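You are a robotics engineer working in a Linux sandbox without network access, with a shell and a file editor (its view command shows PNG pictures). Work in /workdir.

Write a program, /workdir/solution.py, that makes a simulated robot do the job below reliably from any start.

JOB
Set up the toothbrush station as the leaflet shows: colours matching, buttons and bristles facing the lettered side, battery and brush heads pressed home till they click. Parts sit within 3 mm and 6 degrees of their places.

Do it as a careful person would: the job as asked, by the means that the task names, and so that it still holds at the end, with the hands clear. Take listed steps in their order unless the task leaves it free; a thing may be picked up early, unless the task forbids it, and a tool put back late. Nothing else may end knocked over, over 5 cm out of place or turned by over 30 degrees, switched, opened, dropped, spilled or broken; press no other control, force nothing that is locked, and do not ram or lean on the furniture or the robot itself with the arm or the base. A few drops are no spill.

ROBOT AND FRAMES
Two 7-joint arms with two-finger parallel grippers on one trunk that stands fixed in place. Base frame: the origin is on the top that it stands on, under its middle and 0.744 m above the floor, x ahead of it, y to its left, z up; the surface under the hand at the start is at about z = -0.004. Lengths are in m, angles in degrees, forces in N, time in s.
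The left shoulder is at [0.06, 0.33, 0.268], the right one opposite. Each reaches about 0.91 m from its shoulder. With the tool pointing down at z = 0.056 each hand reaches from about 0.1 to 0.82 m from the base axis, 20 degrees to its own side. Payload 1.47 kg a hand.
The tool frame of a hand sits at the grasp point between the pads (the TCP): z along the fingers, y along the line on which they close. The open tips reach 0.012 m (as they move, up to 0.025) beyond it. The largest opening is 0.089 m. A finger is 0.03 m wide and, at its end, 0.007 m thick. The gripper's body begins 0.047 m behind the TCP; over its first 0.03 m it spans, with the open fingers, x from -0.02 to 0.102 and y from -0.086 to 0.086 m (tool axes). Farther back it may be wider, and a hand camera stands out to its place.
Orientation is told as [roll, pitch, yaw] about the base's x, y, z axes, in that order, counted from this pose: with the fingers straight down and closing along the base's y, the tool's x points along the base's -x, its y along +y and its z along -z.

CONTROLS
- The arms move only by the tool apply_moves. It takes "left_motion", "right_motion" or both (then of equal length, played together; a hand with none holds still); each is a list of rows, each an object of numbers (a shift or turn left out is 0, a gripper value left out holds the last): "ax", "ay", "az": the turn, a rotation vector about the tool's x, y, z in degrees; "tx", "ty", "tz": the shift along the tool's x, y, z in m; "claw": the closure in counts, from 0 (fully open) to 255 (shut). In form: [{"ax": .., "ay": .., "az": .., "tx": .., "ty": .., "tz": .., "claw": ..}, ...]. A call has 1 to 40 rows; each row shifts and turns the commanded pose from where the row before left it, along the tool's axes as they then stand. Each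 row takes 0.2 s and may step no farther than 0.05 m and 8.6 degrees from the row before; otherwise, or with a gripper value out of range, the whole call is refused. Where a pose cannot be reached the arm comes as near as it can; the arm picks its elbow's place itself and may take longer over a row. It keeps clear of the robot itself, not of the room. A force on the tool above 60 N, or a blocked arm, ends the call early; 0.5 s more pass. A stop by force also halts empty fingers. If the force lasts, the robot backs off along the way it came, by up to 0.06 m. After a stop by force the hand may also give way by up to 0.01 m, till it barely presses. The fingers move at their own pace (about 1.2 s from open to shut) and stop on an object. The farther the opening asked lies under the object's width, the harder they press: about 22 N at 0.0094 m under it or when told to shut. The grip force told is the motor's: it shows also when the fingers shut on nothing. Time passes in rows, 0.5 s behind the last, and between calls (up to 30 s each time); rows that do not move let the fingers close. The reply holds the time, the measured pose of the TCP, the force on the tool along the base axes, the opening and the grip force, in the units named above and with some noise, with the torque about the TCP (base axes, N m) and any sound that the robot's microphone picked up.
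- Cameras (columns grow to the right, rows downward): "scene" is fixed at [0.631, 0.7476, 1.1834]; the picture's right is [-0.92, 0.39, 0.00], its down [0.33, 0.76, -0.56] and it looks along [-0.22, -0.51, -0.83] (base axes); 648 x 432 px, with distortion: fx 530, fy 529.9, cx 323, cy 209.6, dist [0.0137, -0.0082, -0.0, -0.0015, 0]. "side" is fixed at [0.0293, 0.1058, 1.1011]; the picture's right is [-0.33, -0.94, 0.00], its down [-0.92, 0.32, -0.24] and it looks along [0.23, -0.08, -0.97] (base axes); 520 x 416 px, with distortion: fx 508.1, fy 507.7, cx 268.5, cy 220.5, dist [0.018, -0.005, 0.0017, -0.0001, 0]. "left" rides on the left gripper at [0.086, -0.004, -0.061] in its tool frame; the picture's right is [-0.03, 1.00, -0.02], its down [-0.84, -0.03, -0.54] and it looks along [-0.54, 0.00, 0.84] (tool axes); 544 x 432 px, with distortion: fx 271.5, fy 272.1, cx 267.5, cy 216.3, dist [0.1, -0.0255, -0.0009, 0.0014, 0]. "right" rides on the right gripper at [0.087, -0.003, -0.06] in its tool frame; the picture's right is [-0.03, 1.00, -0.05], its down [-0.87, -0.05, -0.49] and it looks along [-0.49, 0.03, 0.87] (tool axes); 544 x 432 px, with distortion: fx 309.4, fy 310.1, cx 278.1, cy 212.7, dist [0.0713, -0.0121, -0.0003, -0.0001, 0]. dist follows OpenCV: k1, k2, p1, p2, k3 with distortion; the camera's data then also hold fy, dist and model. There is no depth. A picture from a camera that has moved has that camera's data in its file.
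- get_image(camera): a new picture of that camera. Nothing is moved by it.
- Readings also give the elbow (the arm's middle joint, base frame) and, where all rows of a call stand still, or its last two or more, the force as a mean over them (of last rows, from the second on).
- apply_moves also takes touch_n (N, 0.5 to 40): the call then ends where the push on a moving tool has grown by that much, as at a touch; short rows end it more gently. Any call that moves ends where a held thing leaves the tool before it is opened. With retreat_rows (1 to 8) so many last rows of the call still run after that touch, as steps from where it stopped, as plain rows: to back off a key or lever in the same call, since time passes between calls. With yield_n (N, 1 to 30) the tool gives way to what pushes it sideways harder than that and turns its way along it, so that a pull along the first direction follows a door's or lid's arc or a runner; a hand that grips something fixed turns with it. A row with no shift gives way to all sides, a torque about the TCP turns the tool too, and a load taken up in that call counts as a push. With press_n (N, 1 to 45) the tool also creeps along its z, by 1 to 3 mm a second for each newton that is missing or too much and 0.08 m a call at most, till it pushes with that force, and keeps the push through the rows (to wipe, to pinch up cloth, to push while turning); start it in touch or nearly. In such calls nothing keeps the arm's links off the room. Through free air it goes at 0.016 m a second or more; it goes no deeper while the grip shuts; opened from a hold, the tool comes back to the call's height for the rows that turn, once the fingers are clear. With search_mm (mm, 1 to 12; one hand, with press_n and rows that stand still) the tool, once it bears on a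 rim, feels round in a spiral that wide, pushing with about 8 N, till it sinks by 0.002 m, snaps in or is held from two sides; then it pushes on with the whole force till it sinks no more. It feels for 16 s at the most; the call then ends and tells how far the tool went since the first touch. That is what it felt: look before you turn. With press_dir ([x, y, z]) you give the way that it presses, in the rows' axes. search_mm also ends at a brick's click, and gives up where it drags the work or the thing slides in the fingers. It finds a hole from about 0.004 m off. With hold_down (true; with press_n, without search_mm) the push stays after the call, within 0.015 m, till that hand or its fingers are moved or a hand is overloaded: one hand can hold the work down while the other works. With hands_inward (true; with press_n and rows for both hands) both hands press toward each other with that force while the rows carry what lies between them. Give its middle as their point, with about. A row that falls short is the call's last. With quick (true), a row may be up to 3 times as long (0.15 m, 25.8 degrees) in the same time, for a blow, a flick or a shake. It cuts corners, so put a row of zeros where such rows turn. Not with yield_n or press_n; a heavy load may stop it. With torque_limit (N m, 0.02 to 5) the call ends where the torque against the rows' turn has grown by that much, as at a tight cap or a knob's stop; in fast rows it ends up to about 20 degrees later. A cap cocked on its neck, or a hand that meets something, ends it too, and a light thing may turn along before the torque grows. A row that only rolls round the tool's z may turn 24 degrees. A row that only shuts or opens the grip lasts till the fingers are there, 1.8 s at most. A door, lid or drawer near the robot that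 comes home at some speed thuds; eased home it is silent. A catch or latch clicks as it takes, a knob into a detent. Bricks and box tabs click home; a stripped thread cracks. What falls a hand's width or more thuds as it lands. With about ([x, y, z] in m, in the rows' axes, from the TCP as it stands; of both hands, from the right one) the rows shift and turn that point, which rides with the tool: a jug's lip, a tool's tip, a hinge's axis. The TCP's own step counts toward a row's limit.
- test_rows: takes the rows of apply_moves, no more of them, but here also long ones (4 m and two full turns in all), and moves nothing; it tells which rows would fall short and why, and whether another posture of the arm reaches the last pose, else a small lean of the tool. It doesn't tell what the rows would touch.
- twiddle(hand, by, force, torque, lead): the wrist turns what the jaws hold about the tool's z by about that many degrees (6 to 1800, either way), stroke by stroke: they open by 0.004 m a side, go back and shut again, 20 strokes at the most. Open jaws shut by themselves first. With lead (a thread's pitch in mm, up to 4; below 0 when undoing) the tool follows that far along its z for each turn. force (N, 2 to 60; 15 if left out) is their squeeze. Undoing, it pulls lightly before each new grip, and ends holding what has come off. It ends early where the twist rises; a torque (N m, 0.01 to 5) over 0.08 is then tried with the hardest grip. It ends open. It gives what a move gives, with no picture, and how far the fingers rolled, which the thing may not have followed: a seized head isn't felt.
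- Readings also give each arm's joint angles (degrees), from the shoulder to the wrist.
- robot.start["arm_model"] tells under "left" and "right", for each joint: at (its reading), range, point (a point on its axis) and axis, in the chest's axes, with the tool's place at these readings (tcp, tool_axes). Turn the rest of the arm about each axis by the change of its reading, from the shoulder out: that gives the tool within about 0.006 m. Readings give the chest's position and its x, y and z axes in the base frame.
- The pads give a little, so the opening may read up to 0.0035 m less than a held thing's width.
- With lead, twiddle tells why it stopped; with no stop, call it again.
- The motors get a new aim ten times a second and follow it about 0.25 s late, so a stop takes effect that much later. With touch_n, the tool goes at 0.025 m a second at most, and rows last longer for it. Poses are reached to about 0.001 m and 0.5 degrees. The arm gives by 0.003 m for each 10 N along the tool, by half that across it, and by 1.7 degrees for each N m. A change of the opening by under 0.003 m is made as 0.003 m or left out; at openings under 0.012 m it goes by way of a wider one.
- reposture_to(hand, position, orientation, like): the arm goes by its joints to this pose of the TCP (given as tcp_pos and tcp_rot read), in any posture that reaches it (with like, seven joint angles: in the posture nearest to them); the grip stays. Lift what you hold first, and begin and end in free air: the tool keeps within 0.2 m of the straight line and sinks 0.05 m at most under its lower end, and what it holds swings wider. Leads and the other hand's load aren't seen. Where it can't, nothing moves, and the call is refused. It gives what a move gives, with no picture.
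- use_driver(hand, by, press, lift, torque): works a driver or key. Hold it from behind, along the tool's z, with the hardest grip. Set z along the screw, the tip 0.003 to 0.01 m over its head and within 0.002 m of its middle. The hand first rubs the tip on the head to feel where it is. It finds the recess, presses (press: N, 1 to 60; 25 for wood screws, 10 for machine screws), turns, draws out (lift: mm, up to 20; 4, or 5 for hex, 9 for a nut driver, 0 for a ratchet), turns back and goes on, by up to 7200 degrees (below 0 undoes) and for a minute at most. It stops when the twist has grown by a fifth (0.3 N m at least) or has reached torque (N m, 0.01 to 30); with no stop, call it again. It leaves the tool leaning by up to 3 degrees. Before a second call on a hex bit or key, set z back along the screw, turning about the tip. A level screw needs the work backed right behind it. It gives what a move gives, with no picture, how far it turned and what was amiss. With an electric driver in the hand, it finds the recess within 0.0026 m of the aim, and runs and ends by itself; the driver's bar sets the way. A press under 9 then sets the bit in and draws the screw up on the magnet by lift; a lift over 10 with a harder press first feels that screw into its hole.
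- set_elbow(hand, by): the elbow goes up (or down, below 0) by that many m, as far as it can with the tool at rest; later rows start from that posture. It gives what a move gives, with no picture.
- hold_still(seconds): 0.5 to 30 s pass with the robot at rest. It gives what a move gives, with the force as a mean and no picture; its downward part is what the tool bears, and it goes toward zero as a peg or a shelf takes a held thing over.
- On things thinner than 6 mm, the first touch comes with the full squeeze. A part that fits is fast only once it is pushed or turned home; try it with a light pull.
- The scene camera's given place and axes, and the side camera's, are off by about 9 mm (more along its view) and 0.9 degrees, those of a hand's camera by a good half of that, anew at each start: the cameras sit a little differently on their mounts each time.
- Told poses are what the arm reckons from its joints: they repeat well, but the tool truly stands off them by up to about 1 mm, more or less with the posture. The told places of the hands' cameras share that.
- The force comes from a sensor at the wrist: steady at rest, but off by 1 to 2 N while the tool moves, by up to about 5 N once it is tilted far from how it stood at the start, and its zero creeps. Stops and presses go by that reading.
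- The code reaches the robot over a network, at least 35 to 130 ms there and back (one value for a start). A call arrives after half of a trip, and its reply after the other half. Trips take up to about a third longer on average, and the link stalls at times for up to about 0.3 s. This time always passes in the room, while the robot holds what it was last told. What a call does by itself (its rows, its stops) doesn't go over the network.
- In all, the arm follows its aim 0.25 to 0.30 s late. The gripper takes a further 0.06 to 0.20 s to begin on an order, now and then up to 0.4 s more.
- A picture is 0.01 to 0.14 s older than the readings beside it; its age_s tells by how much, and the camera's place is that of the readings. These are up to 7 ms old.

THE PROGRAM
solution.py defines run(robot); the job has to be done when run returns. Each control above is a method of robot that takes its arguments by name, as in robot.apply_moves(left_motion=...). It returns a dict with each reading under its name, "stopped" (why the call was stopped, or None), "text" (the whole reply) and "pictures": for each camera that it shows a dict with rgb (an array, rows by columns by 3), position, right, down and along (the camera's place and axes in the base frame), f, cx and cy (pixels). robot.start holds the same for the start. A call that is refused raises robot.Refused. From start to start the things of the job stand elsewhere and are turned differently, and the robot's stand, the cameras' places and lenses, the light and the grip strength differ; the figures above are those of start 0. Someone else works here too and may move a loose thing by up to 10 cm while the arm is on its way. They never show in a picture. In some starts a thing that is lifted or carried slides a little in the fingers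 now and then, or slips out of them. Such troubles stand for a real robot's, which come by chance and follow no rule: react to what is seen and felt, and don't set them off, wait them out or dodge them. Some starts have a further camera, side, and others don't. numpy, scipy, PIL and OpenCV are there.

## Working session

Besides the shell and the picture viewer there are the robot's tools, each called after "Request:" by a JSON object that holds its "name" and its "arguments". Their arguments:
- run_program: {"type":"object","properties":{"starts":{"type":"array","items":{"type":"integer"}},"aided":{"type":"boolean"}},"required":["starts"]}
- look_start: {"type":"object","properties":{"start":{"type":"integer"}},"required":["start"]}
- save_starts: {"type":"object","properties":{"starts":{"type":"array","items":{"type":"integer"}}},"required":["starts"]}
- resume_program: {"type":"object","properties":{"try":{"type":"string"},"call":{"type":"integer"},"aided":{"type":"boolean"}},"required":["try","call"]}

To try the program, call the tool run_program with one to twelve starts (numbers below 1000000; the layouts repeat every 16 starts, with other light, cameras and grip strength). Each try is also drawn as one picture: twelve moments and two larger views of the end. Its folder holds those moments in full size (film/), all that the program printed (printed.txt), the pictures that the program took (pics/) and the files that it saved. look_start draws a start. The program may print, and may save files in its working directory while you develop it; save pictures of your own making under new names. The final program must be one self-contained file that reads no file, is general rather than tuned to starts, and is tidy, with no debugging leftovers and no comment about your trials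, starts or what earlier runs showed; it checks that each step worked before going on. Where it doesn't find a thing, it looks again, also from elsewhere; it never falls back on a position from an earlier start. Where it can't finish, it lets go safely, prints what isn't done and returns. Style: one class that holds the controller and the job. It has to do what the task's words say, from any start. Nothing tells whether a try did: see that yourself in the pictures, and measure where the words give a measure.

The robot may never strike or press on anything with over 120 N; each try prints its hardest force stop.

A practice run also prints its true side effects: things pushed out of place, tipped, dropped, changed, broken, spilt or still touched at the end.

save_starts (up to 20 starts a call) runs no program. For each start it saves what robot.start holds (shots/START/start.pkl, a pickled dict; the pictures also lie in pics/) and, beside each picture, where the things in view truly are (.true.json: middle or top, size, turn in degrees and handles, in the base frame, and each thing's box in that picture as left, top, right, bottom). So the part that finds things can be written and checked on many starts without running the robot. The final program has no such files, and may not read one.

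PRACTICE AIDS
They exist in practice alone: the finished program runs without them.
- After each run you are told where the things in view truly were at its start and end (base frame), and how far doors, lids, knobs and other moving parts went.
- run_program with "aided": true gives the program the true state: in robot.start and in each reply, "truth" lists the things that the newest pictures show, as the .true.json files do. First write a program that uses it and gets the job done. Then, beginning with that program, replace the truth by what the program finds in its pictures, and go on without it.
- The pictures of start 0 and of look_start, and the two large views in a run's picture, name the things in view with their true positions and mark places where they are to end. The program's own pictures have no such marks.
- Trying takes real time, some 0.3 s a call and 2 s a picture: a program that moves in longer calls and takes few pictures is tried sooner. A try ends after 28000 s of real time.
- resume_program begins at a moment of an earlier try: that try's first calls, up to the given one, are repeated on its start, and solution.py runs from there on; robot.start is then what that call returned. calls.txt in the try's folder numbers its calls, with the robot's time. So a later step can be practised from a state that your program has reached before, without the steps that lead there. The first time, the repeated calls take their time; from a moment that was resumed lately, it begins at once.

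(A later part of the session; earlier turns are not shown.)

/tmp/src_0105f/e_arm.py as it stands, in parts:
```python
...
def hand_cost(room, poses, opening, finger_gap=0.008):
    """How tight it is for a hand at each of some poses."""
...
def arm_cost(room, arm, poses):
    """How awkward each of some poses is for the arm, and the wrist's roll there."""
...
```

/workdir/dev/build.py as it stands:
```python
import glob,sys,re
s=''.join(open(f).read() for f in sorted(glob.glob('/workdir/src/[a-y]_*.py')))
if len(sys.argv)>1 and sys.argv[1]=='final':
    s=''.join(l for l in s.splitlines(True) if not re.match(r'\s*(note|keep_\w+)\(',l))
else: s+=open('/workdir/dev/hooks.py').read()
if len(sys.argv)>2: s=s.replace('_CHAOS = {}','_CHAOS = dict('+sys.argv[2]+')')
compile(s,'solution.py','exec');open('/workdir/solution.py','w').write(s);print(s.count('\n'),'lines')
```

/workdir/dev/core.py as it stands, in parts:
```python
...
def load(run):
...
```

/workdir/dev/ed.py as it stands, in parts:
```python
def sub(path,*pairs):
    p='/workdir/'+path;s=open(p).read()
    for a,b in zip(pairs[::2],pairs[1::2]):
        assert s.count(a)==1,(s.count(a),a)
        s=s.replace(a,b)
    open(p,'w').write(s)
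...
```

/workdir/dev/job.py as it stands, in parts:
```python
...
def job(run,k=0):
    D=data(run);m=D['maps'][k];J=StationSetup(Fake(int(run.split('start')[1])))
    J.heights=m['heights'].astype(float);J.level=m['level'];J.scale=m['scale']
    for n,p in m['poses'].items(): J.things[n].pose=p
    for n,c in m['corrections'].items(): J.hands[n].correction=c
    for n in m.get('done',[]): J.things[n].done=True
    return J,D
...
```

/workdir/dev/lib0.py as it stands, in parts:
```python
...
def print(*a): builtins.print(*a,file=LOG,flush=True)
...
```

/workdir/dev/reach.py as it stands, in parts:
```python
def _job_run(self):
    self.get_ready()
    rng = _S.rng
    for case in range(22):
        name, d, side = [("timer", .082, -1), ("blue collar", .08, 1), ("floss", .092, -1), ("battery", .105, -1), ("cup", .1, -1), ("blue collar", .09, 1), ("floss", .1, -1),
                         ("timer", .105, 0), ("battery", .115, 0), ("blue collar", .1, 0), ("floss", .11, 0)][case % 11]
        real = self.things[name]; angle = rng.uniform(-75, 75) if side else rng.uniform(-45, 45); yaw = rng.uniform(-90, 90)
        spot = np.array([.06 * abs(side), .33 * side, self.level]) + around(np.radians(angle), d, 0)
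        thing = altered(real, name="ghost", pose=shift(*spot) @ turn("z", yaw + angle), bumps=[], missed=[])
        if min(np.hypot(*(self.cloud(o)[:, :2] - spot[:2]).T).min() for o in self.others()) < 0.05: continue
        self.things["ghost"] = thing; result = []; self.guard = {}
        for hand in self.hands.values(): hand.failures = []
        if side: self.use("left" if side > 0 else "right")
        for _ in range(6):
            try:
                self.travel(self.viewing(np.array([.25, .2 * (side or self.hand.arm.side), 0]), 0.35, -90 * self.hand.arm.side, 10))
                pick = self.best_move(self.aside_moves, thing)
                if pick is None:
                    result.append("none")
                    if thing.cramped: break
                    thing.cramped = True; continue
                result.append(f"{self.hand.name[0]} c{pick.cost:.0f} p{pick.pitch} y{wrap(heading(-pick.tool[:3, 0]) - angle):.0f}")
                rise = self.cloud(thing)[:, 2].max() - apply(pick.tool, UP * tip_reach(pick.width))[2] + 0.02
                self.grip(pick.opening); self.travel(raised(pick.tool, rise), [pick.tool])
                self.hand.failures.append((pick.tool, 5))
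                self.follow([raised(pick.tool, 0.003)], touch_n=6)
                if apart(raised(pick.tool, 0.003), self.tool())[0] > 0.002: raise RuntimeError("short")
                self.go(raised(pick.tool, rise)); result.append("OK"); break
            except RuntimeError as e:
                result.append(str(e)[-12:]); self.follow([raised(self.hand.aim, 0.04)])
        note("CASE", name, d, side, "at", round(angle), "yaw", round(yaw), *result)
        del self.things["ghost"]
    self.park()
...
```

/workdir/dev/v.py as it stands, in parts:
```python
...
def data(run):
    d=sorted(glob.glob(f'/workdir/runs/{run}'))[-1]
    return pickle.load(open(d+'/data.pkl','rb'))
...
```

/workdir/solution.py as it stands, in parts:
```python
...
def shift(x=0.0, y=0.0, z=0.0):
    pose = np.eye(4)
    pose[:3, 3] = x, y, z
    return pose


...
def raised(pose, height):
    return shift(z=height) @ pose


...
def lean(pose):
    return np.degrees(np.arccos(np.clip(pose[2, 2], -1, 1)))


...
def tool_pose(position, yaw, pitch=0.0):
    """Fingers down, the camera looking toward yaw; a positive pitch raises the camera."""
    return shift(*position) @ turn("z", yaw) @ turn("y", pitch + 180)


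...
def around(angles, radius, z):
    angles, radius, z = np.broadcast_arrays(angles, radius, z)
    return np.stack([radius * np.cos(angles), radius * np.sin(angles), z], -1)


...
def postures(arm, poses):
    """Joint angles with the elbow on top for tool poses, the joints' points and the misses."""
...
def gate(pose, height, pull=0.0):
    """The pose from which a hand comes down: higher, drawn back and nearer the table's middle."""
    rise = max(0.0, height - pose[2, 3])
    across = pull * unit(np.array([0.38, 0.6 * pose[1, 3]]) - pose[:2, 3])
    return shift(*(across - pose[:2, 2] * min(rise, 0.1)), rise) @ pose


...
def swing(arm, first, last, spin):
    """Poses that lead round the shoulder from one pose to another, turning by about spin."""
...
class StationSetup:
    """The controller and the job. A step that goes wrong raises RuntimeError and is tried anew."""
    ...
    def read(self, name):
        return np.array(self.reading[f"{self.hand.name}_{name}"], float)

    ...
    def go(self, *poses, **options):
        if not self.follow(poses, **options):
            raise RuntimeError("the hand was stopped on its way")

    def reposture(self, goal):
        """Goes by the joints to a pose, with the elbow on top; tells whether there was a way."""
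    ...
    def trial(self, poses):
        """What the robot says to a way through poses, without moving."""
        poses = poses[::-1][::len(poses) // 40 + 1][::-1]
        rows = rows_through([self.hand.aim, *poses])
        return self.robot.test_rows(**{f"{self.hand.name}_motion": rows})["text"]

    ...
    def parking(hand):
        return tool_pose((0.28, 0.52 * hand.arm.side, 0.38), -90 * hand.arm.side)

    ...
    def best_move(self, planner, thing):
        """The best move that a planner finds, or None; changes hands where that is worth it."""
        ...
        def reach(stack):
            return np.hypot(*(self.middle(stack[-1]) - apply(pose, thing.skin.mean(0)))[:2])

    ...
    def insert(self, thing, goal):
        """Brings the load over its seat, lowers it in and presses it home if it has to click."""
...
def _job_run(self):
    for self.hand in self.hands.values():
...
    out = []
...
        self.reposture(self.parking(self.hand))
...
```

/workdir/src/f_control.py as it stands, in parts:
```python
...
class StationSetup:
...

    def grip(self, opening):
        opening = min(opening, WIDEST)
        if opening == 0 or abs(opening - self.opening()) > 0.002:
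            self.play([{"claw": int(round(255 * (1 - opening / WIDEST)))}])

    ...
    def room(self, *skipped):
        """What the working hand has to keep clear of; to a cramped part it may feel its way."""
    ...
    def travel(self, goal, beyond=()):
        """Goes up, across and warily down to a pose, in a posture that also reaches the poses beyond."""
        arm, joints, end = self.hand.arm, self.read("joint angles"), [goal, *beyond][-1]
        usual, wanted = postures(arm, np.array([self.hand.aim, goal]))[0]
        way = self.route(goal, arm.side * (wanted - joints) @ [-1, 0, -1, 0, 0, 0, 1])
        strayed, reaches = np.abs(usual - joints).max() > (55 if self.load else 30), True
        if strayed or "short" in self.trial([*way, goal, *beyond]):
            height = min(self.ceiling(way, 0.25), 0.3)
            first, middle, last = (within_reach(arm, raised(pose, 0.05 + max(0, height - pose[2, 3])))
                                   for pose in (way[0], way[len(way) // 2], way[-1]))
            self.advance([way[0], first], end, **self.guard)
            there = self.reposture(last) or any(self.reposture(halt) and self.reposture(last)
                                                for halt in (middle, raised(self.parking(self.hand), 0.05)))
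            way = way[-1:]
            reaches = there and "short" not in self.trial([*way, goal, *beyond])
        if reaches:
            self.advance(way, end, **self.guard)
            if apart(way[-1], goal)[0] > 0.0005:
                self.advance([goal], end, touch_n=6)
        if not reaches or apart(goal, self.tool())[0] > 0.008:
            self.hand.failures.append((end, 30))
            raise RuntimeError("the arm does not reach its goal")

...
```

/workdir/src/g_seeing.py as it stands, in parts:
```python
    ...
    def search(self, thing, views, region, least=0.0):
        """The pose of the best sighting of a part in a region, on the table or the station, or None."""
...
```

```bash
cd /workdir && grep -h "CASE\|CRASH" runs/026_*/log.txt | sed -E 's/^\[[0-9 ]+\] CASE //; s/blue //; s/ach its goal/X/g' | sort | cut -c1-170 | head -90
```

```text
battery 0.105 -1 at -18 yaw -32 l c13 p42 y58 X none r c5 p-36 y148 OK
battery 0.105 -1 at -24 yaw 31 none none
battery 0.105 -1 at -31 yaw 19 none none
battery 0.105 -1 at -64 yaw 17 none none
battery 0.105 -1 at 19 yaw 76 r c10 p53 y76 X r c12 p42 y76 X l c11 p-15 y166 OK
battery 0.105 -1 at 60 yaw -4 r c7 p-30 y176 OK
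battery 0.105 -1 at 68 yaw -59 r c8 p-36 y-149 OK
battery 0.105 -1 at 68 yaw -64 r c5 p-36 y-154 OK
battery 0.115 0 at -22 yaw -40 r c3 p-15 y-130 OK
battery 0.115 0 at -3 yaw -6 r c1 p-15 y174 OK
battery 0.115 0 at 1 yaw 0 r c1 p-15 y180 OK
battery 0.115 0 at 28 yaw -89 r c2 p-15 y-179 OK
battery 0.115 0 at 43 yaw -30 r c1 p15 y-30 X r c1 p-15 y150 OK
battery 0.115 0 at 45 yaw 51 r c3 p15 y-39 X r c3 p-15 y141 OK
collar 0.08 1 at -13 yaw 78 none none
collar 0.08 1 at -26 yaw 41 r c19 p-30 y-169 X none none
collar 0.08 1 at -40 yaw -45 r c19 p-30 y-180 X none none
collar 0.08 1 at -48 yaw -89 none none
collar 0.08 1 at 23 yaw 26 none none
collar 0.08 1 at 28 yaw -49 none none
collar 0.08 1 at 56 yaw 16 l c20 p-36 y-179 X none none
collar 0.08 1 at 73 yaw 29 l c20 p-36 y179 X none none
collar 0.09 1 at -2 yaw -29 r c11 p-30 y-179 X r c13 p-30 y166 X l c15 p-36 y-179 X l c16 p-36 y166 X none none
collar 0.09 1 at -27 yaw -24 r c15 p-30 y-174 X l c17 p-36 y-159 X none none
collar 0.09 1 at -46 yaw -82 l c16 p-36 y173 X l c17 p-36 y158 OK
collar 0.09 1 at -53 yaw -7 l c16 p-36 y173 OK
collar 0.09 1 at -54 yaw 62 l c16 p-36 y-178 OK
collar 0.09 1 at 36 yaw -52 l c16 p-36 y173 X l c17 p-36 y-172 X l c19 p-36 y158 X l c19 p-36 y-157 X none none
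collar 0.09 1 at 5 yaw 70 l c15 p-36 y175 X r c14 p-30 y175 X l c19 p-36 y-170 X none l c19 p-36 y-155 X none
collar 0.09 1 at 63 yaw -66 l c16 p-36 y174 X l c16 p-36 y-171 OK
collar 0.1 0 at -29 yaw -70 r c6 p-15 y-175 OK
collar 0.1 0 at -30 yaw 86 r c6 p-15 y-169 OK
collar 0.1 0 at -37 yaw -54 r c7 p-15 y-174 OK
collar 0.1 0 at -8 yaw 82 r c5 p-15 y-173 OK
collar 0.1 0 at 1 yaw 43 r c5 p-15 y178 OK
collar 0.1 0 at 29 yaw -36 r c5 p-15 y174 OK
collar 0.1 0 at 3 yaw 57 r c5 p-15 y177 OK
collar 0.1 0 at 7 yaw 76 r c5 p-15 y-179 OK
cup 0.1 -1 at -31 yaw -43 r c4 p-36 y-163 OK
cup 0.1 -1 at -59 yaw -90 r c5 p-36 y150 OK
cup 0.1 -1 at -69 yaw 22 r c4 p-36 y-173 OK
cup 0.1 -1 at -72 yaw -69 r c5 p-36 y156 OK
cup 0.1 -1 at 25 yaw -51 r c4 p-36 y-156 OK
cup 0.1 -1 at 39 yaw 5 r c4 p-36 y-175 OK
cup 0.1 -1 at 53 yaw 34 r c4 p-36 y-176 OK
cup 0.1 -1 at 70 yaw -9 r c4 p-36 y-174 OK
floss 0.092 -1 at -20 yaw 66 none none
floss 0.092 -1 at -26 yaw 32 none none
floss 0.092 -1 at -57 yaw 54 r c10 p-36 y144 OK
floss 0.092 -1 at 13 yaw 12 none none
floss 0.092 -1 at 19 yaw 49 none none
floss 0.092 -1 at 33 yaw -81 r c5 p-36 y-171 OK
floss 0.092 -1 at 47 yaw 76 r c5 p-36 y166 X l c5 p-36 y166 X r c13 p53 y-14 OK
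floss 0.092 -1 at 5 yaw -29 r c18 p-30 y151 X none none
floss 0.1 -1 at -64 yaw -78 r c15 p42 y-78 OK
floss 0.1 -1 at 12 yaw -39 l c10 p-30 y-129 X l c13 p42 y51 X none none
floss 0.1 -1 at 12 yaw 83 none none
floss 0.1 -1 at 3 yaw 59 none none
floss 0.1 -1 at 41 yaw 51 none r c12 p42 y51 OK
floss 0.1 -1 at 47 yaw 27 r c7 p-36 y-153 OK
floss 0.1 -1 at 49 yaw 4 r c3 p-36 y-176 OK
floss 0.1 -1 at 69 yaw 50 l c8 p-36 y140 d on its way l c8 p-36 y140 X r c14 p42 y-40 OK
floss 0.11 0 at -28 yaw -80 r c2 p-15 y-170 OK
floss 0.11 0 at -43 yaw 37 r c2 p-30 y-143 OK
floss 0.11 0 at 15 yaw -71 r c1 p-15 y-161 OK
floss 0.11 0 at 17 yaw -21 r c1 p-15 y159 OK
floss 0.11 0 at 17 yaw 73 r c1 p-15 y163 OK
floss 0.11 0 at 2 yaw 55 r c2 p-30 y-125 OK
floss 0.11 0 at 28 yaw -68 r c1 p-15 y-158 OK
floss 0.11 0 at 34 yaw 20 r c1 p-15 y-160 OK
timer 0.082 -1 at -32 yaw 43 none none
timer 0.082 -1 at -36 yaw 21 r c15 p-36 y156 X none r c9 p-36 y171 X r c15 p53 y-9 OK
timer 0.082 -1 at -5 yaw 35 none none
timer 0.082 -1 at -70 yaw -83 r c7 p-36 y172 OK
timer 0.082 -1 at 22 yaw 61 none none
timer 0.082 -1 at 37 yaw 78 r c7 p-36 y-177 X l c10 p-36 y168 X r c14 p53 y3 OK
timer 0.082 -1 at 52 yaw 24 r c7 p-36 y174 X r c8 p-36 y-171 OK
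timer 0.082 -1 at 73 yaw 88 r c7 p-36 y178 OK
timer 0.105 0 at -12 yaw 86 r c1 p0 y-169 OK
timer 0.105 0 at -25 yaw -68 r c1 p-15 y-158 OK
timer 0.105 0 at -41 yaw 59 r c2 p0 y149 OK
timer 0.105 0 at -42 yaw -2 r c2 p0 y148 OK
timer 0.105 0 at 10 yaw 31 r c1 p-15 y-149 OK
timer 0.105 0 at 16 yaw 52 r c1 p-15 y-158 OK
timer 0.105 0 at 22 yaw -72 r c1 p-15 y-147 OK
timer 0.105 0 at 30 yaw 41 r c1 p-15 y-169 OK
```

```bash
cd /workdir && cat > dev/reach2.py <<'EOF'

def _job_run(self):
    for self.hand in self.hands.values():
        self.go(gate(self.hand.aim, 0.4)); self.reposture(self.parking(self.hand))
    out = []
    for name in ("right", "left"):
        self.hand = self.hands[name]; arm = self.hand.arm
        for flip in (0, 180):
            self.reposture(tool_pose((0.3, -0.12, 0.33), flip + 20))
            for angle, pitch, yaw, z in itertools.product((-60, -30, 0, 30, 60), (-45, -36, -30, -20) if flip else (42, 53, 65, 75), range(-90, 91, 30), (0.012,)):
                def at(d): return tool_pose(np.array([.06, -.33, z]) + around(np.radians(angle), d, 0), angle + yaw + flip, pitch) @ shift(z=-0.025)
                goal = at(0.2); joints = self.read("joint angles")
                wanted = postures(arm, goal[None])[0][0]
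                way = swing(arm, self.hand.aim, raised(goal, 0.1), arm.side * (wanted - joints) @ [-1, 0, -1, 0, 0, 0, 1])[::-1][::3][::-1]
                text = self.trial([*way, goal, at(0.065)])
                out.append((name, angle, pitch, yaw, len(way) + 2, text))
        self.reposture(self.parking(self.hand))
    _D["reach"] = out
StationSetup.run = _job_run
EOF
python dev/build.py && cat dev/reach2.py >> solution.py && sed -i 's/^    out = \[\]$/    out = []\n    for self.hand in self.hands.values(): self.grip(0.03)/' solution.py
```

```text
2200 lines
```

Request:
{"name": "run_program", "arguments": {"starts": [9], "aided": true}}

```text
start 9: the program ran to its end; ended at 104 s after 572 calls; force stops 0; side effects: none; picture: runs/027_start9/film.png
truly, at the start (base frame, m): station base middle [0.299, -0.064, 0.013], turned -1.0 degrees; blue toothbrush handle middle [0.373, 0.254, 0.067], turned -55.0 degrees; blue brush collar middle [0.487, 0.028, -0.005], turned 136.0 degrees; pink toothbrush handle middle [0.331, 0.181, 0.067], turned -115.0 degrees; pink brush collar middle [0.359, 0.354, -0.005], turned 28.0 degrees; green toothbrush handle middle [0.241, 0.209, 0.067], turned -116.0 degrees; green brush collar middle [0.312, 0.394, -0.005], turned 148.0 degrees; floss box middle [0.508, -0.315, 0.013], turned -60.0 degrees; sand timer middle [0.33, 0.115, 0.028], turned 95.0 degrees; rinse cup middle [0.385, -0.297, 0.026], turned -16.0 degrees; brush head middle [0.303, -0.243, 0.039], turned -107.0 degrees; brush head middle [0.295, -0.29, 0.039], turned -85.0 degrees; brush head middle [0.29, -0.347, 0.039], turned -91.0 degrees; battery pack middle [0.347, -0.452, 0.001], turned 122.0 degrees; laundry detergent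 middle [0.61, -0.439, 0.133], turned -70.0 degrees; leaflet middle [0.632, -0.084, 0.12], turned -95.0 degrees
truly, at the end (base frame, m): station base middle [0.299, -0.064, 0.013], turned -1.0 degrees; blue toothbrush handle middle [0.373, 0.254, 0.067], turned -55.0 degrees; blue brush collar middle [0.487, 0.028, -0.005], turned 136.0 degrees; pink toothbrush handle middle [0.331, 0.181, 0.067], turned -115.0 degrees; pink brush collar middle [0.359, 0.354, -0.005], turned 28.0 degrees; green toothbrush handle middle [0.241, 0.209, 0.067], turned -116.0 degrees; green brush collar middle [0.312, 0.394, -0.005], turned 148.0 degrees; floss box middle [0.508, -0.315, 0.013], turned -60.0 degrees; sand timer middle [0.33, 0.115, 0.028], turned 95.0 degrees; rinse cup middle [0.385, -0.297, 0.026], turned -16.0 degrees; brush head middle [0.303, -0.243, 0.039], turned -107.0 degrees; brush head middle [0.295, -0.29, 0.039], turned -85.0 degrees; brush head middle [0.29, -0.347, 0.039], turned -91.0 degrees; battery pack middle [0.347, -0.452, 0.001], turned 122.0 degrees; parts bin middle [0.307, -0.587, 0.058], turned -97.0 degrees; parts bin middle [0.412, 0.503, 0.058], turned -94.0 degrees
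```

```bash
cd /workdir/dev && cat > t74.py <<'EOF'
import pickle,re,collections,sys
R=pickle.load(open(f'/workdir/runs/{sys.argv[1]}/data.pkl','rb'))['reach'];T=collections.defaultdict(str)
for name,angle,pitch,yaw,n,text in R:
    m=re.search(r"\(row (\d+): ([^;]*); short by ([\d.]+) m",text)
    s=' 65 ' if not m else ('  - ' if 'another' not in text else '  ? ') if int(m[1])<n else f"{float(m[3])*1000+65:3.0f}"+('*' if 'another' in text else ' ' if 'body' in m[2] else 'j')
    T[name,pitch]+=s+(' |' if yaw==90 else '')
for k,v in T.items(): print(k[0][0],f'{k[1]:3}',v)
EOF
python t74.py 027_start9
```

```text
r  42 116  92  86  92  88  99 137  |127  99  89  85  97 107 140  |135 103  93  85  95 110 135  |140 102  93  88  88  99 126  |135  96  88  76  86  99 120  |
r  53 113  87  75  73  85  93   -  |116  96  85  79  89  99   -  |127 100  89  80  90 100   -  |133  99  89  79  83  95   -  |131  93  83  72  75 172   -  |
r  65 107  82  69  65  79   -   -  |102  92  79  75  85   -   -  |117  96  83  75  83   -   -  |126  96  83  73  78   -   -  |124  90  79  65  65   -   -  |
r  75 104  73  65  65   -   -   -  | 99  83  69  65   -   -   -  |107  89  75  65   -   -   -  |118  89  76  65  65   -   -  |120  85  71  65   ?   -   -  |
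r -45 114  89  79  76  86  96 134  |123  99  88  82  93 102 137  |132 103  93  83  93 103 134  |137 102  93  83  89  99 124  |135  96  88  78  79  92 120  |
r -36 120  93  82  79  89  97 138  |131 100  91  85  95 103 142  |140 104  96  86  96 104 140  |142 104  96  86  92 102 132  |140  99  90  80  83  93 121  |
r -30 125  95  83  81  91 103 140  |135 102  92  88  97 104 145  |149j106  97  88  97 106 144  |148 106  97  88  93 103 138  |154 103  92  82  85  95j125  |
r -20 152j109  90  86  95 114 144j |152j109  96  90 102 117 163  |152 111 101  92 104 113 163  |152 117 116j107j 96 110 163  |152 116  95  85  88 110 163  |
l  42   -   -   -   -   -   -   -  |  -   -   -   -   -   - 140  |  -   -   -   -  93 103 135  |  -   -  93  83  89  99 127  |135  97  87  78  80   - 120  |
l  53   -   -   -   -   -   -   -  |  -   -   -   -   -   - 132  |  -   -   -   -  89 100 127  |  -   -  89  79  85  96 113  |131j 93  85  73  76 173   -  |
l  65   -   -   -   -   -   -   -  |  -   -   -   -   -   - 125  |  -   -   -   -  83  96 116  |  -   -  85  73  79  92 102  |190j 90  79  69  69   -   -  |
l  75   -   -   -   -   -   -   -  |  -   -   -   -   -   - 118  |  -   -   -   -  75  89 107  |  -   -   -  65  69  83 169  |  -  85  71  65  72*  -   -  |
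l -45   -   -   -   -   -   -   -  |  -   -   -   -   -   - 137  |  -   -   -   -  92 102 133  |  -   -  92  82  86  97   -  |134  96  86  76   -   -   -  |
l -36   -   -   -   -   -   -   -  |  -   -   -   -   -   - 142j |  -   -   -   -  95 104 140  |  -   -  95  85  90 100   -  |138  97  89  79   -   -   -  |
l -30   -   -   -   -   -   -   -  |  -   -   -   -   -   - 144  |  -   -   -   -  97 106 142  |  - 104  96  86  92 102   -  |140 103  92  80  99j  -   -  |
l -20   -   -   -   -   -   -   -  |  -   -   -   -   -   - 155  |  -   -   -   - 110j128j152j |149j117j102j 96j 96j116j  -  |149j116j 96j 88j 88j  -   -  |
```

```bash
cd /workdir/dev && python build.py >/dev/null && cat > t75.py <<'EOF'
from job import *
J,D=job('026_start9',-1);J.hand=J.hands['right'];room=J.room();np.set_printoptions(precision=1,suppress=True,linewidth=200)
for angle in (0,-40):
  for pitch,yaw in ((-36,180),(-36,150),(42,0),(42,30),(53,0),(53,-30),(53,-60),(65,0),(65,-30)):
    t=tool_pose(np.array([.06,-.33,.012])+around(np.radians(angle),.1,0),angle+yaw,pitch)@shift(z=-.025)
    ab=raised(t,.04);aw=gate(ab,ab[2,3]+.08);P=np.array([t,ab,aw])
    print(angle,pitch,yaw,hand_cost(room,P,.03),arm_cost(room,J.hand.arm,P)[0],postures(J.hand.arm,P)[0][0].round(),postures(J.hand.arm,P)[2][0].round(3))
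print(J.hand.arm.range.T)
EOF
python t75.py; cd ..; grep -B22 "CASE blue collar 0.09 1 at 5 " runs/026_*/log.txt | grep "test" | cut -c30-250 | head -5;  grep -h -B40 "CASE blue collar 0.09 1 at 36 " runs/026_*/log.txt | grep "test" | cut -c1-210 | head -4
```

```text
0 -36 180 [28.1 27.9  0. ] [0.6 0.4 0. ] [ -0. -10.  -0. 169.  -0.  58.  -0.] 0.0
0 -36 150 [1.5 0.1 0. ] [1.4 0.8 0. ] [-17. -12.  -0. 170.   9.  57.   6.] 0.0
0 42 0 [26.2 24.8  0. ] [34.4  2.6  2.3] [-71. -16.  76. 164.  16.  64. 165.] 0.006
0 42 30 [25.1 25.   0. ] [32.9  1.5  1.3] [-36. -11.  57. 166.   2.  61. 166.] 0.007
0 53 0 [31.9 24.6  0. ] [2.5 4.4 5.2] [ 56.  20. -52. 153.  15.  70. 165.] 0.003
0 53 -30 [26.1  0.2  2.1] [ 2.3 31.7 33.8] [ -72.   16.   49.  155.   -3.   67. -165.] 0.003
0 53 -60 [52.7 48.6 47.8] [35.8 62.8  1.9] [ -95.   13.   52.  161.    7.   63. -166.] 0.004
0 65 0 [47.  27.2  0. ] [1.5 2.1 2.6] [ 38.  30. -34. 144.  14.  79. 165.] 0.001
0 65 -30 [27.8  3.9 29.7] [ 3.   3.2 26.7] [ -56.   28.   31.  146.   -4.   75. -165.] 0.001
-40 -36 180 [43.4 43.8 36.4] [3.7 1.9 0. ] [-40. -10.  -0. 169.  -0.  58.  -0.] 0.0
-40 -36 150 [48.8 49.8 47.4] [26.6  3.6  0. ] [-57. -12.  -0. 170.   9.  57.   6.] 0.0
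-40 42 0 [46.9 49.5 46.3] [38.1  5.7  2.3] [-111.  -16.   76.  164.   16.   64.  165.] 0.006
-40 42 30 [25.3 25.3  0. ] [32.9  1.5  1.3] [-76. -11.  57. 166.   1.  61. 166.] 0.007
-40 53 0 [51.8 49.2 82.9] [33.9 36.3  5.5] [ 16.  20. -52. 153.  15.  70. 165.] 0.003
-40 53 -30 [52.1 50.6 51.6] [42.1 72.6 34.4] [-112.   16.   49.  155.   -3.   67. -165.] 0.003
-40 53 -60 [ 1.4  1.5 38.4] [ 2.5 32.2  2.6] [-135.   13.   51.  161.    7.   63. -166.] 0.004
-40 65 0 [50.6 49.6 81.9] [45.  44.1 33.1] [ -2.  30. -34. 143.  14.  79. 165.] 0.001
-40 65 -30 [52.2 49.4 80.8] [44.6 43.9 37.5] [ -96.   28.   31.  146.   -4.   75. -165.] 0.001
[[-175. -116. -175.   -3. -175.  -95. -175.]
 [ 175.  118.  175.  181.  175.  178.  175.]]
901]    test left hand would fall short: row 13, 14 (row 13: the arm would meet the robot's body; short by 0.015 m and 0.0 degrees; another posture of the arm reaches the last pose)
906]    test left hand would fall short: row 2, 3 (row 2: the arm would meet the robot's body; short by 0.015 m and 0.0 degrees; another posture of the arm reaches the last pose)
924]    test left hand would fall short: row 1 (row 1: the arm would meet the robot's body; short by 0.057 m and 16.0 degrees; another posture of the arm reaches the last pose)
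934]    test left hand would fall short: row 13, 14 (row 13: the arm would meet the robot's body; short by 0.028 m and 0.0 degrees; another posture of the arm reaches the last pose)
940]    test left hand would fall short: row 2, 3 (row 2: the arm would meet the robot's body; short by 0.03 m and 0.0 degrees; another posture of the arm reaches the last pose)
[237 516]    test left hand would fall short: row 1 (row 1: joint 2, 7 at its end (1 is at the shoulder); short by 0.131 m and 88.0 degrees; another posture of the arm reaches the last pose)
[239 528]    test left hand would fall short: row 13, 14 (row 13: the arm would meet the robot's body; short by 0.033 m and 0.0 degrees; another posture of the arm reaches the last pose)
[242 533]    test left hand would fall short: row 2, 3 (row 2: the arm would meet the robot's body; short by 0.031 m and 0.0 degrees; another posture of the arm reaches the last pose)
[246 537]    test left hand would fall short: row 1 (row 1: the arm would meet the robot's body; short by 0.131 m and 28.0 degrees; another posture of the arm reaches the last pose)
```

```bash
cd /workdir && cat > /tmp/e5.py <<'EOF'
import sys; sys.path.insert(0,'/workdir/dev')
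from ed import *
sub('src/f_control.py','''            reaches = there and "short" not in self.trial([*way, goal, *beyond])
''','''            reaches = there and self.reaches([*way, goal, *beyond])
''','''    def grip(self, opening):''','''    def reaches(self, poses):
        """Tells whether the arm can go through poses, if need be after lowering its elbow."""
        verdict = self.trial(poses)
        for _ in range(2):
            if "would meet" in verdict and "another posture" in verdict:
                self.reading = self.robot.set_elbow(hand=self.hand.name, by=-0.04)
                verdict = self.trial(poses)
        return "short" not in verdict

    def grip(self, opening):''')
sub('dev/reach.py','''[("timer", .082, -1), ("blue collar", .08, 1), ("floss", .092, -1), ("battery", .105, -1), ("cup", .1, -1), ("blue collar", .09, 1), ("floss", .1, -1),
                         ("timer", .105, 0), ("battery", .115, 0), ("blue collar", .1, 0), ("floss", .11, 0)][case % 11]''',
'''[("timer", .088, -1), ("blue collar", .084, -1), ("floss", .095, -1), ("battery", .11, -1), ("blue collar", .094, -1), ("floss", .11, -1), ("blue collar", .105, -1)][case % 7]''',
'rng.uniform(-75, 75)','rng.uniform(-60, 60)','range(22)','range(21)',
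'''                    if thing.cramped: break
''','''                    if thing.cramped:
                        move = self.best_move(self.drag_moves, thing)
                        if not move: break
                        first, last = move.poses; result.append(f"drag c{move.cost:.0f} lean{180 - lean(first):.0f}")
                        self.grip(0); self.travel(raised(first, 0.01) @ shift(z=-0.02), [first, last]); self.hand.failures.append((first, 5))
                        self.go(raised(first, .002), raised(last, .002), touch_n=4); result.append("OK"); self.go(raised(last, .03)); break
''')
EOF
python /tmp/e5.py && python dev/build.py && cat dev/reach.py >> solution.py
```

```text
2209 lines
```

Request:
{"name": "run_program", "arguments": {"starts": [0,10], "aided": true}}

```text
start 0: the program ran to its end; ended at 2003 s after 1005 calls; force stops 0; side effects: none; picture: runs/028_start0/film.png
truly, at the start (base frame, m): station base middle [0.304, 0.105, 0.018], turned 156.0 degrees; blue toothbrush handle middle [0.428, 0.335, 0.073], turned -89.0 degrees; blue brush collar middle [0.356, 0.303, 0.0], turned -144.0 degrees; pink toothbrush handle middle [0.3, 0.343, 0.073], turned -93.0 degrees; pink brush collar middle [0.397, 0.239, 0.0], turned -41.0 degrees; green toothbrush handle middle [0.364, 0.388, 0.073], turned -118.0 degrees; green brush collar middle [0.491, 0.422, 0.0], turned 120.0 degrees; floss box middle [0.554, -0.267, 0.018], turned 42.0 degrees; sand timer middle [0.5, 0.016, 0.034], turned -173.0 degrees; rinse cup middle [0.108, -0.197, 0.032], turned -134.0 degrees; brush head middle [0.357, -0.095, 0.044], turned -109.0 degrees; brush head middle [0.361, -0.162, 0.044], turned -73.0 degrees; brush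 head middle [0.346, -0.21, 0.044], turned -86.0 degrees; battery pack middle [0.351, -0.316, 0.007], turned 148.0 degrees; lid middle [0.73, -0.21, 0.263], turned -102.0 degrees; leaflet middle [0.663, 0.107, 0.127], turned -92.0 degrees
truly, at the end (base frame, m): station base middle [0.304, 0.105, 0.018], turned 156.0 degrees; blue toothbrush handle middle [0.428, 0.335, 0.073], turned -89.0 degrees; blue brush collar middle [0.356, 0.303, 0.0], turned -144.0 degrees; pink toothbrush handle middle [0.3, 0.343, 0.073], turned -93.0 degrees; pink brush collar middle [0.397, 0.239, 0.0], turned -41.0 degrees; green toothbrush handle middle [0.364, 0.388, 0.073], turned -118.0 degrees; green brush collar middle [0.491, 0.422, 0.0], turned 120.0 degrees; floss box middle [0.554, -0.267, 0.018], turned 42.0 degrees; sand timer middle [0.5, 0.016, 0.034], turned -173.0 degrees; rinse cup middle [0.108, -0.197, 0.032], turned -134.0 degrees; brush head middle [0.357, -0.095, 0.044], turned -109.0 degrees; brush head middle [0.361, -0.162, 0.044], turned -73.0 degrees; brush head middle [0.346, -0.21, 0.044], turned -86.0 degrees; battery pack middle [0.351, -0.316, 0.007], turned 148.0 degrees; parts bin middle [0.387, -0.462, 0.064], turned -86.0 degrees; parts bin middle [0.402, 0.637, 0.064], turned -67.0 degrees

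start 10: the program ran to its end; ended at 1304 s after 705 calls; force stops 0; side effects: none; picture: runs/028_start10/film.png
truly, at the start (base frame, m): station base middle [0.329, 0.063, 0.02], turned -90.0 degrees; blue toothbrush handle middle [0.452, 0.402, 0.078], turned -126.0 degrees; blue brush collar middle [0.228, 0.288, 0.001], turned 71.0 degrees; pink toothbrush handle middle [0.275, 0.257, 0.078], turned -75.0 degrees; green toothbrush handle middle [0.359, 0.339, 0.078], turned -119.0 degrees; green brush collar middle [0.469, 0.084, 0.001], turned -63.0 degrees; floss box middle [0.151, -0.092, 0.02], turned 143.0 degrees; sand timer middle [0.477, -0.254, 0.037], turned 34.0 degrees; rinse cup middle [0.537, -0.268, 0.035], turned 108.0 degrees; brush head middle [0.358, -0.174, 0.048], turned -81.0 degrees; brush head middle [0.344, -0.207, 0.048], turned -105.0 degrees; brush head middle [0.352, -0.251, 0.048], turned -76.0 degrees; battery pack middle [0.152, 0.004, 0.008], turned -33.0 degrees; lid middle [0.665, -0.318, 0.264], turned -46.0 degrees; laundry detergent middle [0.665, -0.318, 0.139], turned -46.0 degrees; leaflet middle [0.61, 0.067, 0.129], turned -90.0 degrees
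truly, at the end (base frame, m): station base middle [0.329, 0.063, 0.02], turned -90.0 degrees; blue toothbrush handle middle [0.452, 0.402, 0.078], turned -126.0 degrees; blue brush collar middle [0.228, 0.288, 0.001], turned 71.0 degrees; pink toothbrush handle middle [0.275, 0.257, 0.078], turned -75.0 degrees; pink brush collar middle [0.125, 0.461, 0.001], turned -6.0 degrees; green toothbrush handle middle [0.359, 0.339, 0.078], turned -119.0 degrees; green brush collar middle [0.469, 0.084, 0.001], turned -63.0 degrees; floss box middle [0.151, -0.092, 0.02], turned 143.0 degrees; sand timer middle [0.477, -0.254, 0.037], turned 34.0 degrees; rinse cup middle [0.537, -0.268, 0.035], turned 108.0 degrees; brush head middle [0.358, -0.174, 0.048], turned -81.0 degrees; brush head middle [0.344, -0.207, 0.048], turned -105.0 degrees; brush head middle [0.352, -0.251, 0.048], turned -76.0 degrees; battery pack middle [0.152, 0.004, 0.008], turned -33.0 degrees; parts bin middle [0.386, -0.485, 0.059], turned -83.0 degrees; parts bin middle [0.396, 0.578, 0.059], turned -100.0 degrees
```

```bash
cd /workdir && grep -h "CASE\|CRASH" runs/028_*/log.txt | sed -E 's/^\[[0-9 ]+\] CASE //; s/blue //; s/ach its goal/X/g; s/ -1 at/ at/' | sort | cut -c1-150 | head -44; grep -h -A1 "set_e" runs/028_*/log.txt | cut -c1-170 | head -8
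```

```text
battery 0.11 at -32 yaw 18 none none drag c2 lean45 OK
battery 0.11 at 14 yaw 2 r c3 p-36 y-178 OK
battery 0.11 at 17 yaw -72 r c6 p-36 y-162 OK
battery 0.11 at 17 yaw 54 r c7 p-36 y-126 X r c9 p42 y54 OK
battery 0.11 at 29 yaw 21 r c7 p-36 y-159 OK
collar 0.084 at -10 yaw -15 none none
collar 0.084 at -38 yaw -70 none none
collar 0.084 at -55 yaw 30 r c18 p-36 y-180 X r c20 p-36 y165 X none none
collar 0.084 at -57 yaw 57 none none
collar 0.084 at 2 yaw 64 l c19 p-30 y-161 X none none
collar 0.084 at 54 yaw 30 r c17 p-36 y-180 X l c19 p-36 y-180 X none none
collar 0.094 at -20 yaw 44 none r c16 p-36 y-166 X r c18 p-36 y149 X none
collar 0.094 at -30 yaw -39 r c19 p-36 y141 X none r c16 p-36 y171 X none
collar 0.094 at -4 yaw -57 r c16 p-36 y-162 X l c17 p53 y18 X l c19 p53 y33 X none l c12 p-30 y-177 X none
collar 0.094 at -54 yaw -72 r c14 p-36 y-177 X r c15 p-36 y168 OK
collar 0.094 at 29 yaw -18 l c10 p-30 y177 X r c13 p-36 y177 X r c16 p-36 y162 X r c20 p53 y-3 g on its way l c17 p53 y-3 X l c17 p53 y-18 X
collar 0.094 at 36 yaw -55 l c16 p-36 y170 X l c18 p53 y-10 X l c19 p53 y-25 X r c16 p-36 y170 X r c17 p-36 y155 X r c20 p53 y-10 g on its way
collar 0.105 at -7 yaw 29 l c8 p-30 y-151 X l c10 p-30 y-166 X l c15 p53 y29 X l c15 p53 y44 X r c13 p-36 y-151 X r c14 p-36 y-166 X
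collar 0.105 at 38 yaw 47 l c8 p-30 y-178 OK
collar 0.105 at 4 yaw 7 l c8 p-30 y-173 OK
collar 0.105 at 48 yaw 74 r c11 p-36 y179 OK
collar 0.105 at 50 yaw -24 r c12 p-36 y-174 OK
floss 0.095 at -23 yaw 16 none none
floss 0.095 at -5 yaw 87 l c14 p-15 y177 OK
floss 0.095 at -50 yaw -7 r c6 p-36 y173 OK
floss 0.095 at -53 yaw -48 r c9 p-36 y132 OK
floss 0.095 at 13 yaw 34 none l c15 p42 y34 OK
floss 0.11 at -19 yaw -29 l c5 p-36 y-119 X r c8 p42 y61 X none r c5 p-36 y151 short r c5 p-36 y151 short r c5 p-36 y151 short
floss 0.11 at 27 yaw 59 r c4 p-36 y149 OK
floss 0.11 at 36 yaw -11 r c3 p-36 y169 OK
floss 0.11 at 53 yaw -8 r c3 p-36 y172 OK
floss 0.11 at 54 yaw 69 r c4 p-36 y159 OK
timer 0.088 at -1 yaw -37 none none
timer 0.088 at 21 yaw 42 none l c18 p53 y-18 OK
timer 0.088 at 24 yaw -63 r c4 p-36 y177 X l c5 p-36 y177 X none l c17 p53 y-18 OK
timer 0.088 at 27 yaw 1 r c4 p-36 y-179 X r c6 p-36 y-164 OK
timer 0.088 at 39 yaw 0 l c10 p-36 y-180 OK
timer 0.088 at 48 yaw -61 r c6 p-36 y-166 X l c14 p-36 y164 OK
[254 460]     . set_e r 0  [0.183, -0.2471, 0.1865] [-0.2, -36.2, -109.3] F [-0.5, 0.5, -0.3] w 0.0391 q [  7 -44  41 155   6  92 -40] 
[255 460]    test right hand would fall short: row 3 (row 3: the arm would meet the robot's body; short by 0.03 m and 0.0 degrees; another posture of the arm reaches the 
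[256 462]     . set_e r 0  [0.183, -0.2472, 0.1865] [-0.2, -36.2, -109.4] F [-0.6, 0.3, -0.1] w 0.0391 q [ -6 -55  52 154  14  94 -52] 
[257 462]    test right hand would fall short: row 2 (row 2: the arm would meet the robot's body; short by 0.015 m and 0.0 degrees; another posture of the arm reaches the
--
[289 533]     . set_e l 0  [0.2023, -0.2419, 0.2537] [0.1, -36.1, -153.6] F [0.9, -0.3, -0.4] w 0.0264 q [13 39 67 93  0 63 99] 
[290 533]    test left hand would fall short: row 2 (row 2: the arm would meet the robot's body; short by 0.008 m and 0.0 degrees; another posture of the arm reaches the 
[291 534]     . set_e l 0  [0.2026, -0.242, 0.2537] [0.0, -36.1, -153.6] F [0.8, -0.2, -0.1] w 0.0264 q [  8  51  80  93 -16  65 110] 
```

```bash
cd /workdir && for k in "collar 0.105 -1 at -7 " "collar 0.094 -1 at 29 " "floss 0.11 -1 at -19 "; do f=$(grep -l "$k" runs/028_*/log.txt); echo "== $k"; awk -v k="$k" '/CASE/{if(index($0,k)){printf "%s",b; exit}; b=""; next}{b=b $0 "\n"}' $f | grep -E "test|repos|set_e|touch" | sed -E "s/ +/ /g; s/hand would fall short: //; s/the arm would meet the robot's body/MEET/; s/another posture of the arm reaches the last pose/OTHER/; s/no clear posture reaches the last pose from here/NONE/; s/F \[.*q /q /" | cut -c1-130 | head -24; done
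```

```text
== collar 0.105 -1 at -7 
[446 920] . repos r 0 [0.2487, -0.1668, 0.4367] [-0.1, 18.1, 89.8] q [ 49 -28 2 108 -11 114 138] {'hardest press of base, trunk or
[449 926] . apply r 3 {'touch_n': 6} [0.2489, -0.1984, 0.2607] [-0.1, 18.0, 89.9] q [ 49 -39 -1 144 -12 88 140] {'hardest press of
[456 959] . repos l 0 [0.2147, -0.323, 0.2539] [-0.2, -29.9, -158.2] q [66 43 1 55 30 84 84] {'hardest press of base, trunk or arm
[457 959] test left row 2, 3 (row 2: MEET; short by 0.029 m and 0.0 degrees; OTHER)
[458 961] . set_e l 0 [0.2159, -0.3226, 0.254] [-0.2, -29.9, -158.2] q [ 38 56 61 56 -18 81 104] {'hardest press of base, trunk or
[459 961] test left row 2, 3 (row 2: MEET; short by 0.03 m and 0.0 degrees; OTHER)
[460 962] . set_e l 0 [0.2155, -0.3228, 0.2541] [-0.3, -29.9, -158.1] q [ 35 67 84 54 -40 87 113] {'hardest press of base, trunk o
[461 962] test left row 2, 3 (row 2: MEET; short by 0.031 m and 0.0 degrees; OTHER)
[464 968] . repos l 0 [0.253, -0.202, 0.3096] [0.1, 18.0, -90.1] q [ 73 41 0 43 -6 113 161] {'hardest press of base, trunk or arm 
[467 969] test left row 1 (row 1: MEET; short by 0.037 m and 9.0 degrees; NONE)
[471 969] test left row 15 (row 15: MEET; short by 0.004 m and 0.0 degrees; OTHER)
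[473 997] . repos l 0 [0.308, -0.2592, 0.1861] [-0.2, -30.0, -173.2] q [56 50 3 52 25 92 62] {'hardest press of base, trunk or arm
[474 997] test left row 2 (row 2: MEET; short by 0.004 m and 0.0 degrees; OTHER)
[475 999] . set_e l 0 [0.3084, -0.2591, 0.1859] [-0.1, -30.1, -173.3] q [ 79 62 -60 48 72 109 50] {'hardest press of base, trunk o
[476 999] test left row 2 (row 2: MEET; short by 0.004 m and 0.0 degrees; OTHER)
[477 1000] . set_e l 0 [0.3081, -0.2588, 0.1855] [-0.1, -30.0, -173.3] q [ 83 75 -92 48 102 123 49] {'hardest press of base, trunk
[478 1000] test left row 2 (row 2: MEET; short by 0.004 m and 0.0 degrees; OTHER)
[481 1006] . repos l 0 [0.253, -0.2022, 0.3092] [0.0, 17.9, -89.9] q [ 73 41 -1 43 -5 113 161] {'hardest press of base, trunk or a
[484 1007] test left row 1 (row 1: MEET; short by 0.037 m and 9.0 degrees; NONE)
[486 1007] test left row 1 (row 1: joint 7 at its end (1 is at the shoulder); short by 0.215 m and 88.0 degrees; OTHER)
[487 1007] test left row 1 (row 1: MEET; short by 0.104 m and 42.0 degrees; OTHER)
[488 1007] test left row 34 (row 34: MEET; short by 0.004 m and 0.0 degrees; OTHER)
[490 1038] . repos l 0 [0.3493, -0.2431, 0.1861] [0.1, 53.1, 21.8] q [ 44 54 5 54 44 94 -117] {'hardest press of base, trunk or ar
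[491 1038] test left row 2 (row 2: MEET; short by 0.004 m and 0.0 degrees; OTHER)
== collar 0.094 -1 at 29 
[628 1319] . repos r 0 [0.2486, -0.1977, 0.3114] [-0.1, 18.2, 89.8] q [ 51 -39 -2 136 -13 97 140] {'hardest press of base, trunk o
[636 1346] test left row 28, 29 (row 28: MEET; short by 0.02 m and 0.0 degrees; OTHER)
[638 1350] . repos l 0 [0.2438, -0.2336, 0.2525] [-0.3, -30.0, -153.6] q [60 24 2 86 30 75 78] {'hardest press of base, trunk or a
[639 1350] test left row 2, 3 (row 2: MEET; short by 0.017 m and 0.0 degrees; OTHER)
[640 1352] . set_e l 0 [0.2447, -0.2335, 0.2536] [-0.1, -30.0, -153.6] q [ 15 39 64 87 -5 69 100] {'hardest press of base, trunk o
[641 1352] test left row 2, 3 (row 2: MEET; short by 0.018 m and 0.0 degrees; OTHER)
[642 1353] . set_e l 0 [0.2446, -0.2336, 0.2536] [-0.1, -30.1, -153.5] q [ 9 53 81 86 -24 72 111] {'hardest press of base, trunk o
[643 1353] test left row 2, 3 (row 2: MEET; short by 0.018 m and 0.0 degrees; OTHER)
[646 1358] . repos l 0 [0.2532, -0.2023, 0.3089] [0.0, 17.9, -90.0] q [ 72 41 1 43 -7 113 162] {'hardest press of base, trunk or a
[649 1360] test left row 1 (row 1: MEET; short by 0.022 m and 8.0 degrees; NONE)
[651 1360] test left row 1 (row 1: MEET; short by 0.017 m and 6.0 degrees; NONE)
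[655 1382] test right row 1 (row 1: MEET; short by 0.066 m and 18.0 degrees; OTHER)
[659 1389] . repos r 0 [0.2005, -0.2554, 0.3401] [0.2, -36.0, -153.6] q [ 26 -31 1 128 0 120 0] {'hardest press of base, trunk or 
[660 1389] test right row 2, 3 (row 2: MEET; short by 0.037 m and 0.0 degrees; OTHER)
[661 1391] . set_e r 0 [0.2007, -0.2555, 0.3404] [0.2, -35.9, -153.7] q [ 83 -44 -38 127 -7 122 32] {'hardest press of base, trunk
[662 1391] test right row 2, 3 (row 2: MEET; short by 0.037 m and 0.0 degrees; OTHER)
[663 1392] . set_e r 0 [0.2007, -0.2553, 0.3405] [0.1, -35.9, -153.7] q [ 99 -54 -45 126 -10 124 46] {'hardest press of base, trun
[664 1392] test right row 2, 3 (row 2: MEET; short by 0.037 m and 0.0 degrees; OTHER)
[667 1396] . repos r 0 [0.2485, -0.198, 0.3106] [-0.1, 18.2, 89.9] q [ 44 -39 3 136 -11 96 136] {'hardest press of base, trunk or 
[672 1398] test right row 17, 18 (row 17: MEET; short by 0.015 m and 0.0 degrees; OTHER)
[674 1424] . repos r 0 [0.2088, -0.271, 0.1857] [0.0, -36.0, -168.7] q [ 16 -27 0 150 3 93 4] {'hardest press of base, trunk or ar
[675 1424] test right row 2, 3 (row 2: MEET; short by 0.015 m and 0.0 degrees; OTHER)
[676 1425] . set_e r 0 [0.2092, -0.271, 0.1858] [0.0, -35.9, -168.8] q [ 68 -40 -46 150 -13 95 29] {'hardest press of base, trunk 
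[677 1425] test right row 2, 3 (row 2: MEET; short by 0.015 m and 0.0 degrees; OTHER)
== floss 0.11 -1 at -19 
[375 728] . repos r 0 [0.3005, -0.1666, 0.3111] [0.0, 18.0, 90.1] q [ 42 -27 2 128 -12 91 135] {'hardest press of base, trunk or a
[378 732] . apply r 2 {'touch_n': 6} [0.2483, -0.1975, 0.2601] [0.0, 17.9, 90.1] q [ 42 -39 4 145 -10 88 137] {'hardest press of b
[385 758] . repos l 0 [0.2193, -0.3153, 0.2535] [0.0, -35.8, -137.4] q [65 29 1 82 38 62 93] {'hardest press of base, trunk or arm
[386 758] test left row 2, 3 (row 2: MEET; short by 0.021 m and 0.0 degrees; NONE)
[390 762] test left row 1 (row 1: joint 7 at its end (1 is at the shoulder); short by 0.208 m and 99.0 degrees; NONE)
[391 762] test left row 1 (row 1: MEET; short by 0.03 m and 8.0 degrees; OTHER)
[392 762] test left row 1 (row 1: joint 7 at its end (1 is at the shoulder); short by 0.214 m and 102.0 degrees; NONE; it does wit
[393 762] test left row 1 (row 1: MEET; short by 0.103 m and 44.0 degrees; OTHER)
[394 762] test left row 1 (row 1: joint 7 at its end (1 is at the shoulder); short by 0.204 m and 97.0 degrees; NONE)
[395 762] test left row 1 (row 1: MEET; short by 0.035 m and 9.0 degrees; OTHER)
[402 791] . repos r 0 [0.3238, -0.2404, 0.3392] [-0.3, 42.2, 42.6] q [ 30 -5 -1 107 -11 119 164] {'hardest press of base, trunk or
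[403 791] test right row 2, 3 (row 2: MEET; short by 0.013 m and 0.0 degrees; NONE)
[407 794] test right row 1 (row 1: MEET; short by 0.025 m and 12.0 degrees; NONE)
[409 794] test right row 1 (row 1: MEET; short by 0.025 m and 5.0 degrees; NONE; it does with the tool turned by [-7.
[418 833] . apply r 7 {'touch_n': 6} [0.1736, -0.3764, 0.0795] [0.1, -36.1, 132.8] q [ 35 -80 -82 162 -47 99 65] {'hardest press o
[419 835] . apply r 1 {'touch_n': 6} [0.1746, -0.3764, 0.0691] [0.0, -35.5, 132.7] q [ 35 -80 -84 162 -50 98 65] {'stopped': "stop
[422 841] . repos r 0 [0.2488, -0.1668, 0.4362] [0.0, 18.2, 89.8] q [ 48 -28 3 108 -11 114 138] {'hardest press of base, trunk or 
[425 848] . apply r 3 {'touch_n': 6} [0.2485, -0.1976, 0.2609] [-0.1, 17.9, 90.3] q [ 48 -39 0 144 -12 88 139] {'hardest press of 
[430 873] . apply r 7 {'touch_n': 6} [0.1748, -0.3757, 0.0791] [0.1, -36.2, 133.0] q [ 37 -88 -84 161 -50 105 70] {'hardest press 
[431 874] . apply r 1 {'touch_n': 6} [0.1751, -0.3761, 0.0694] [-0.1, -35.3, 132.6] q [ 36 -89 -86 162 -53 104 70] {'stopped': "st
[434 880] . repos r 0 [0.2491, -0.1668, 0.4361] [-0.1, 18.0, 90.1] q [ 49 -28 2 108 -11 114 138] {'hardest press of base, trunk or
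[437 887] . apply r 3 {'touch_n': 6} [0.2485, -0.1978, 0.2606] [0.0, 17.9, 90.1] q [ 49 -39 -1 144 -12 88 140] {'hardest press of 
[442 912] . apply r 7 {'touch_n': 6} [0.1735, -0.376, 0.0796] [0.1, -35.9, 132.7] q [ 36 -89 -84 161 -50 105 70] {'hardest press o
[443 913] . apply r 1 {'touch_n': 6} [0.174, -0.376, 0.0685] [0.0, -35.5, 132.7] q [ 36 -89 -86 162 -53 104 70] {'stopped': "stopp
```

```bash
cd /workdir && for f in runs/028_*/log.txt; do echo $f; grep -m1 -B3 "hardest press" $f | sed -E 's/ +/ /g' | cut -c1-330; done; grep -l "hardest press" runs/0[12]*/log.txt | tr '\n' ' '; grep -h -o "'hardest press[^}]*" runs/0[12]*/log.txt | cut -c1-120 | sort | uniq -c | head
```

```text
runs/028_start0/log.txt
[368 703] . apply r 1 [0.2486, -0.1981, 0.2611] [0.1, 17.8, 90.1] F [-0.6, 0.2, -0.5] w 0.0353 q [ 44 -39 3 144 -10 88 137] 
[368 703] travel 0.3 0.261 spin 282
[370 712] . apply r 40 [0.2724, -0.2089, 0.1362] [-0.3, 53.1, 26.1] F [-0.4, 0.4, -0.6] w 0.0353 q [ 135 -91 -84 120 -40 126 -112] 
[371 718] . apply r 4 {'touch_n': 6} [0.2113, -0.242, 0.089] [-2.0, 52.2, 24.8] F [-0.6, 0.9, -0.4] w 0.0353 q [ 123 -91 -90 137 -45 119 -113] {'stopped': 'stopped in row 3 (right hand): the arm was blocked (forearm on something outside);=', 'hardest press of base, trunk or arm so far': '67 N', 'stops so far': 1}
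runs/028_start10/log.txt
runs/028_start0/log.txt     155 'hardest press of base, trunk or arm so far': '67 N', 'stops so far': 1
    122 'hardest press of base, trunk or arm so far': '68 N', 'stops so far': 2
```

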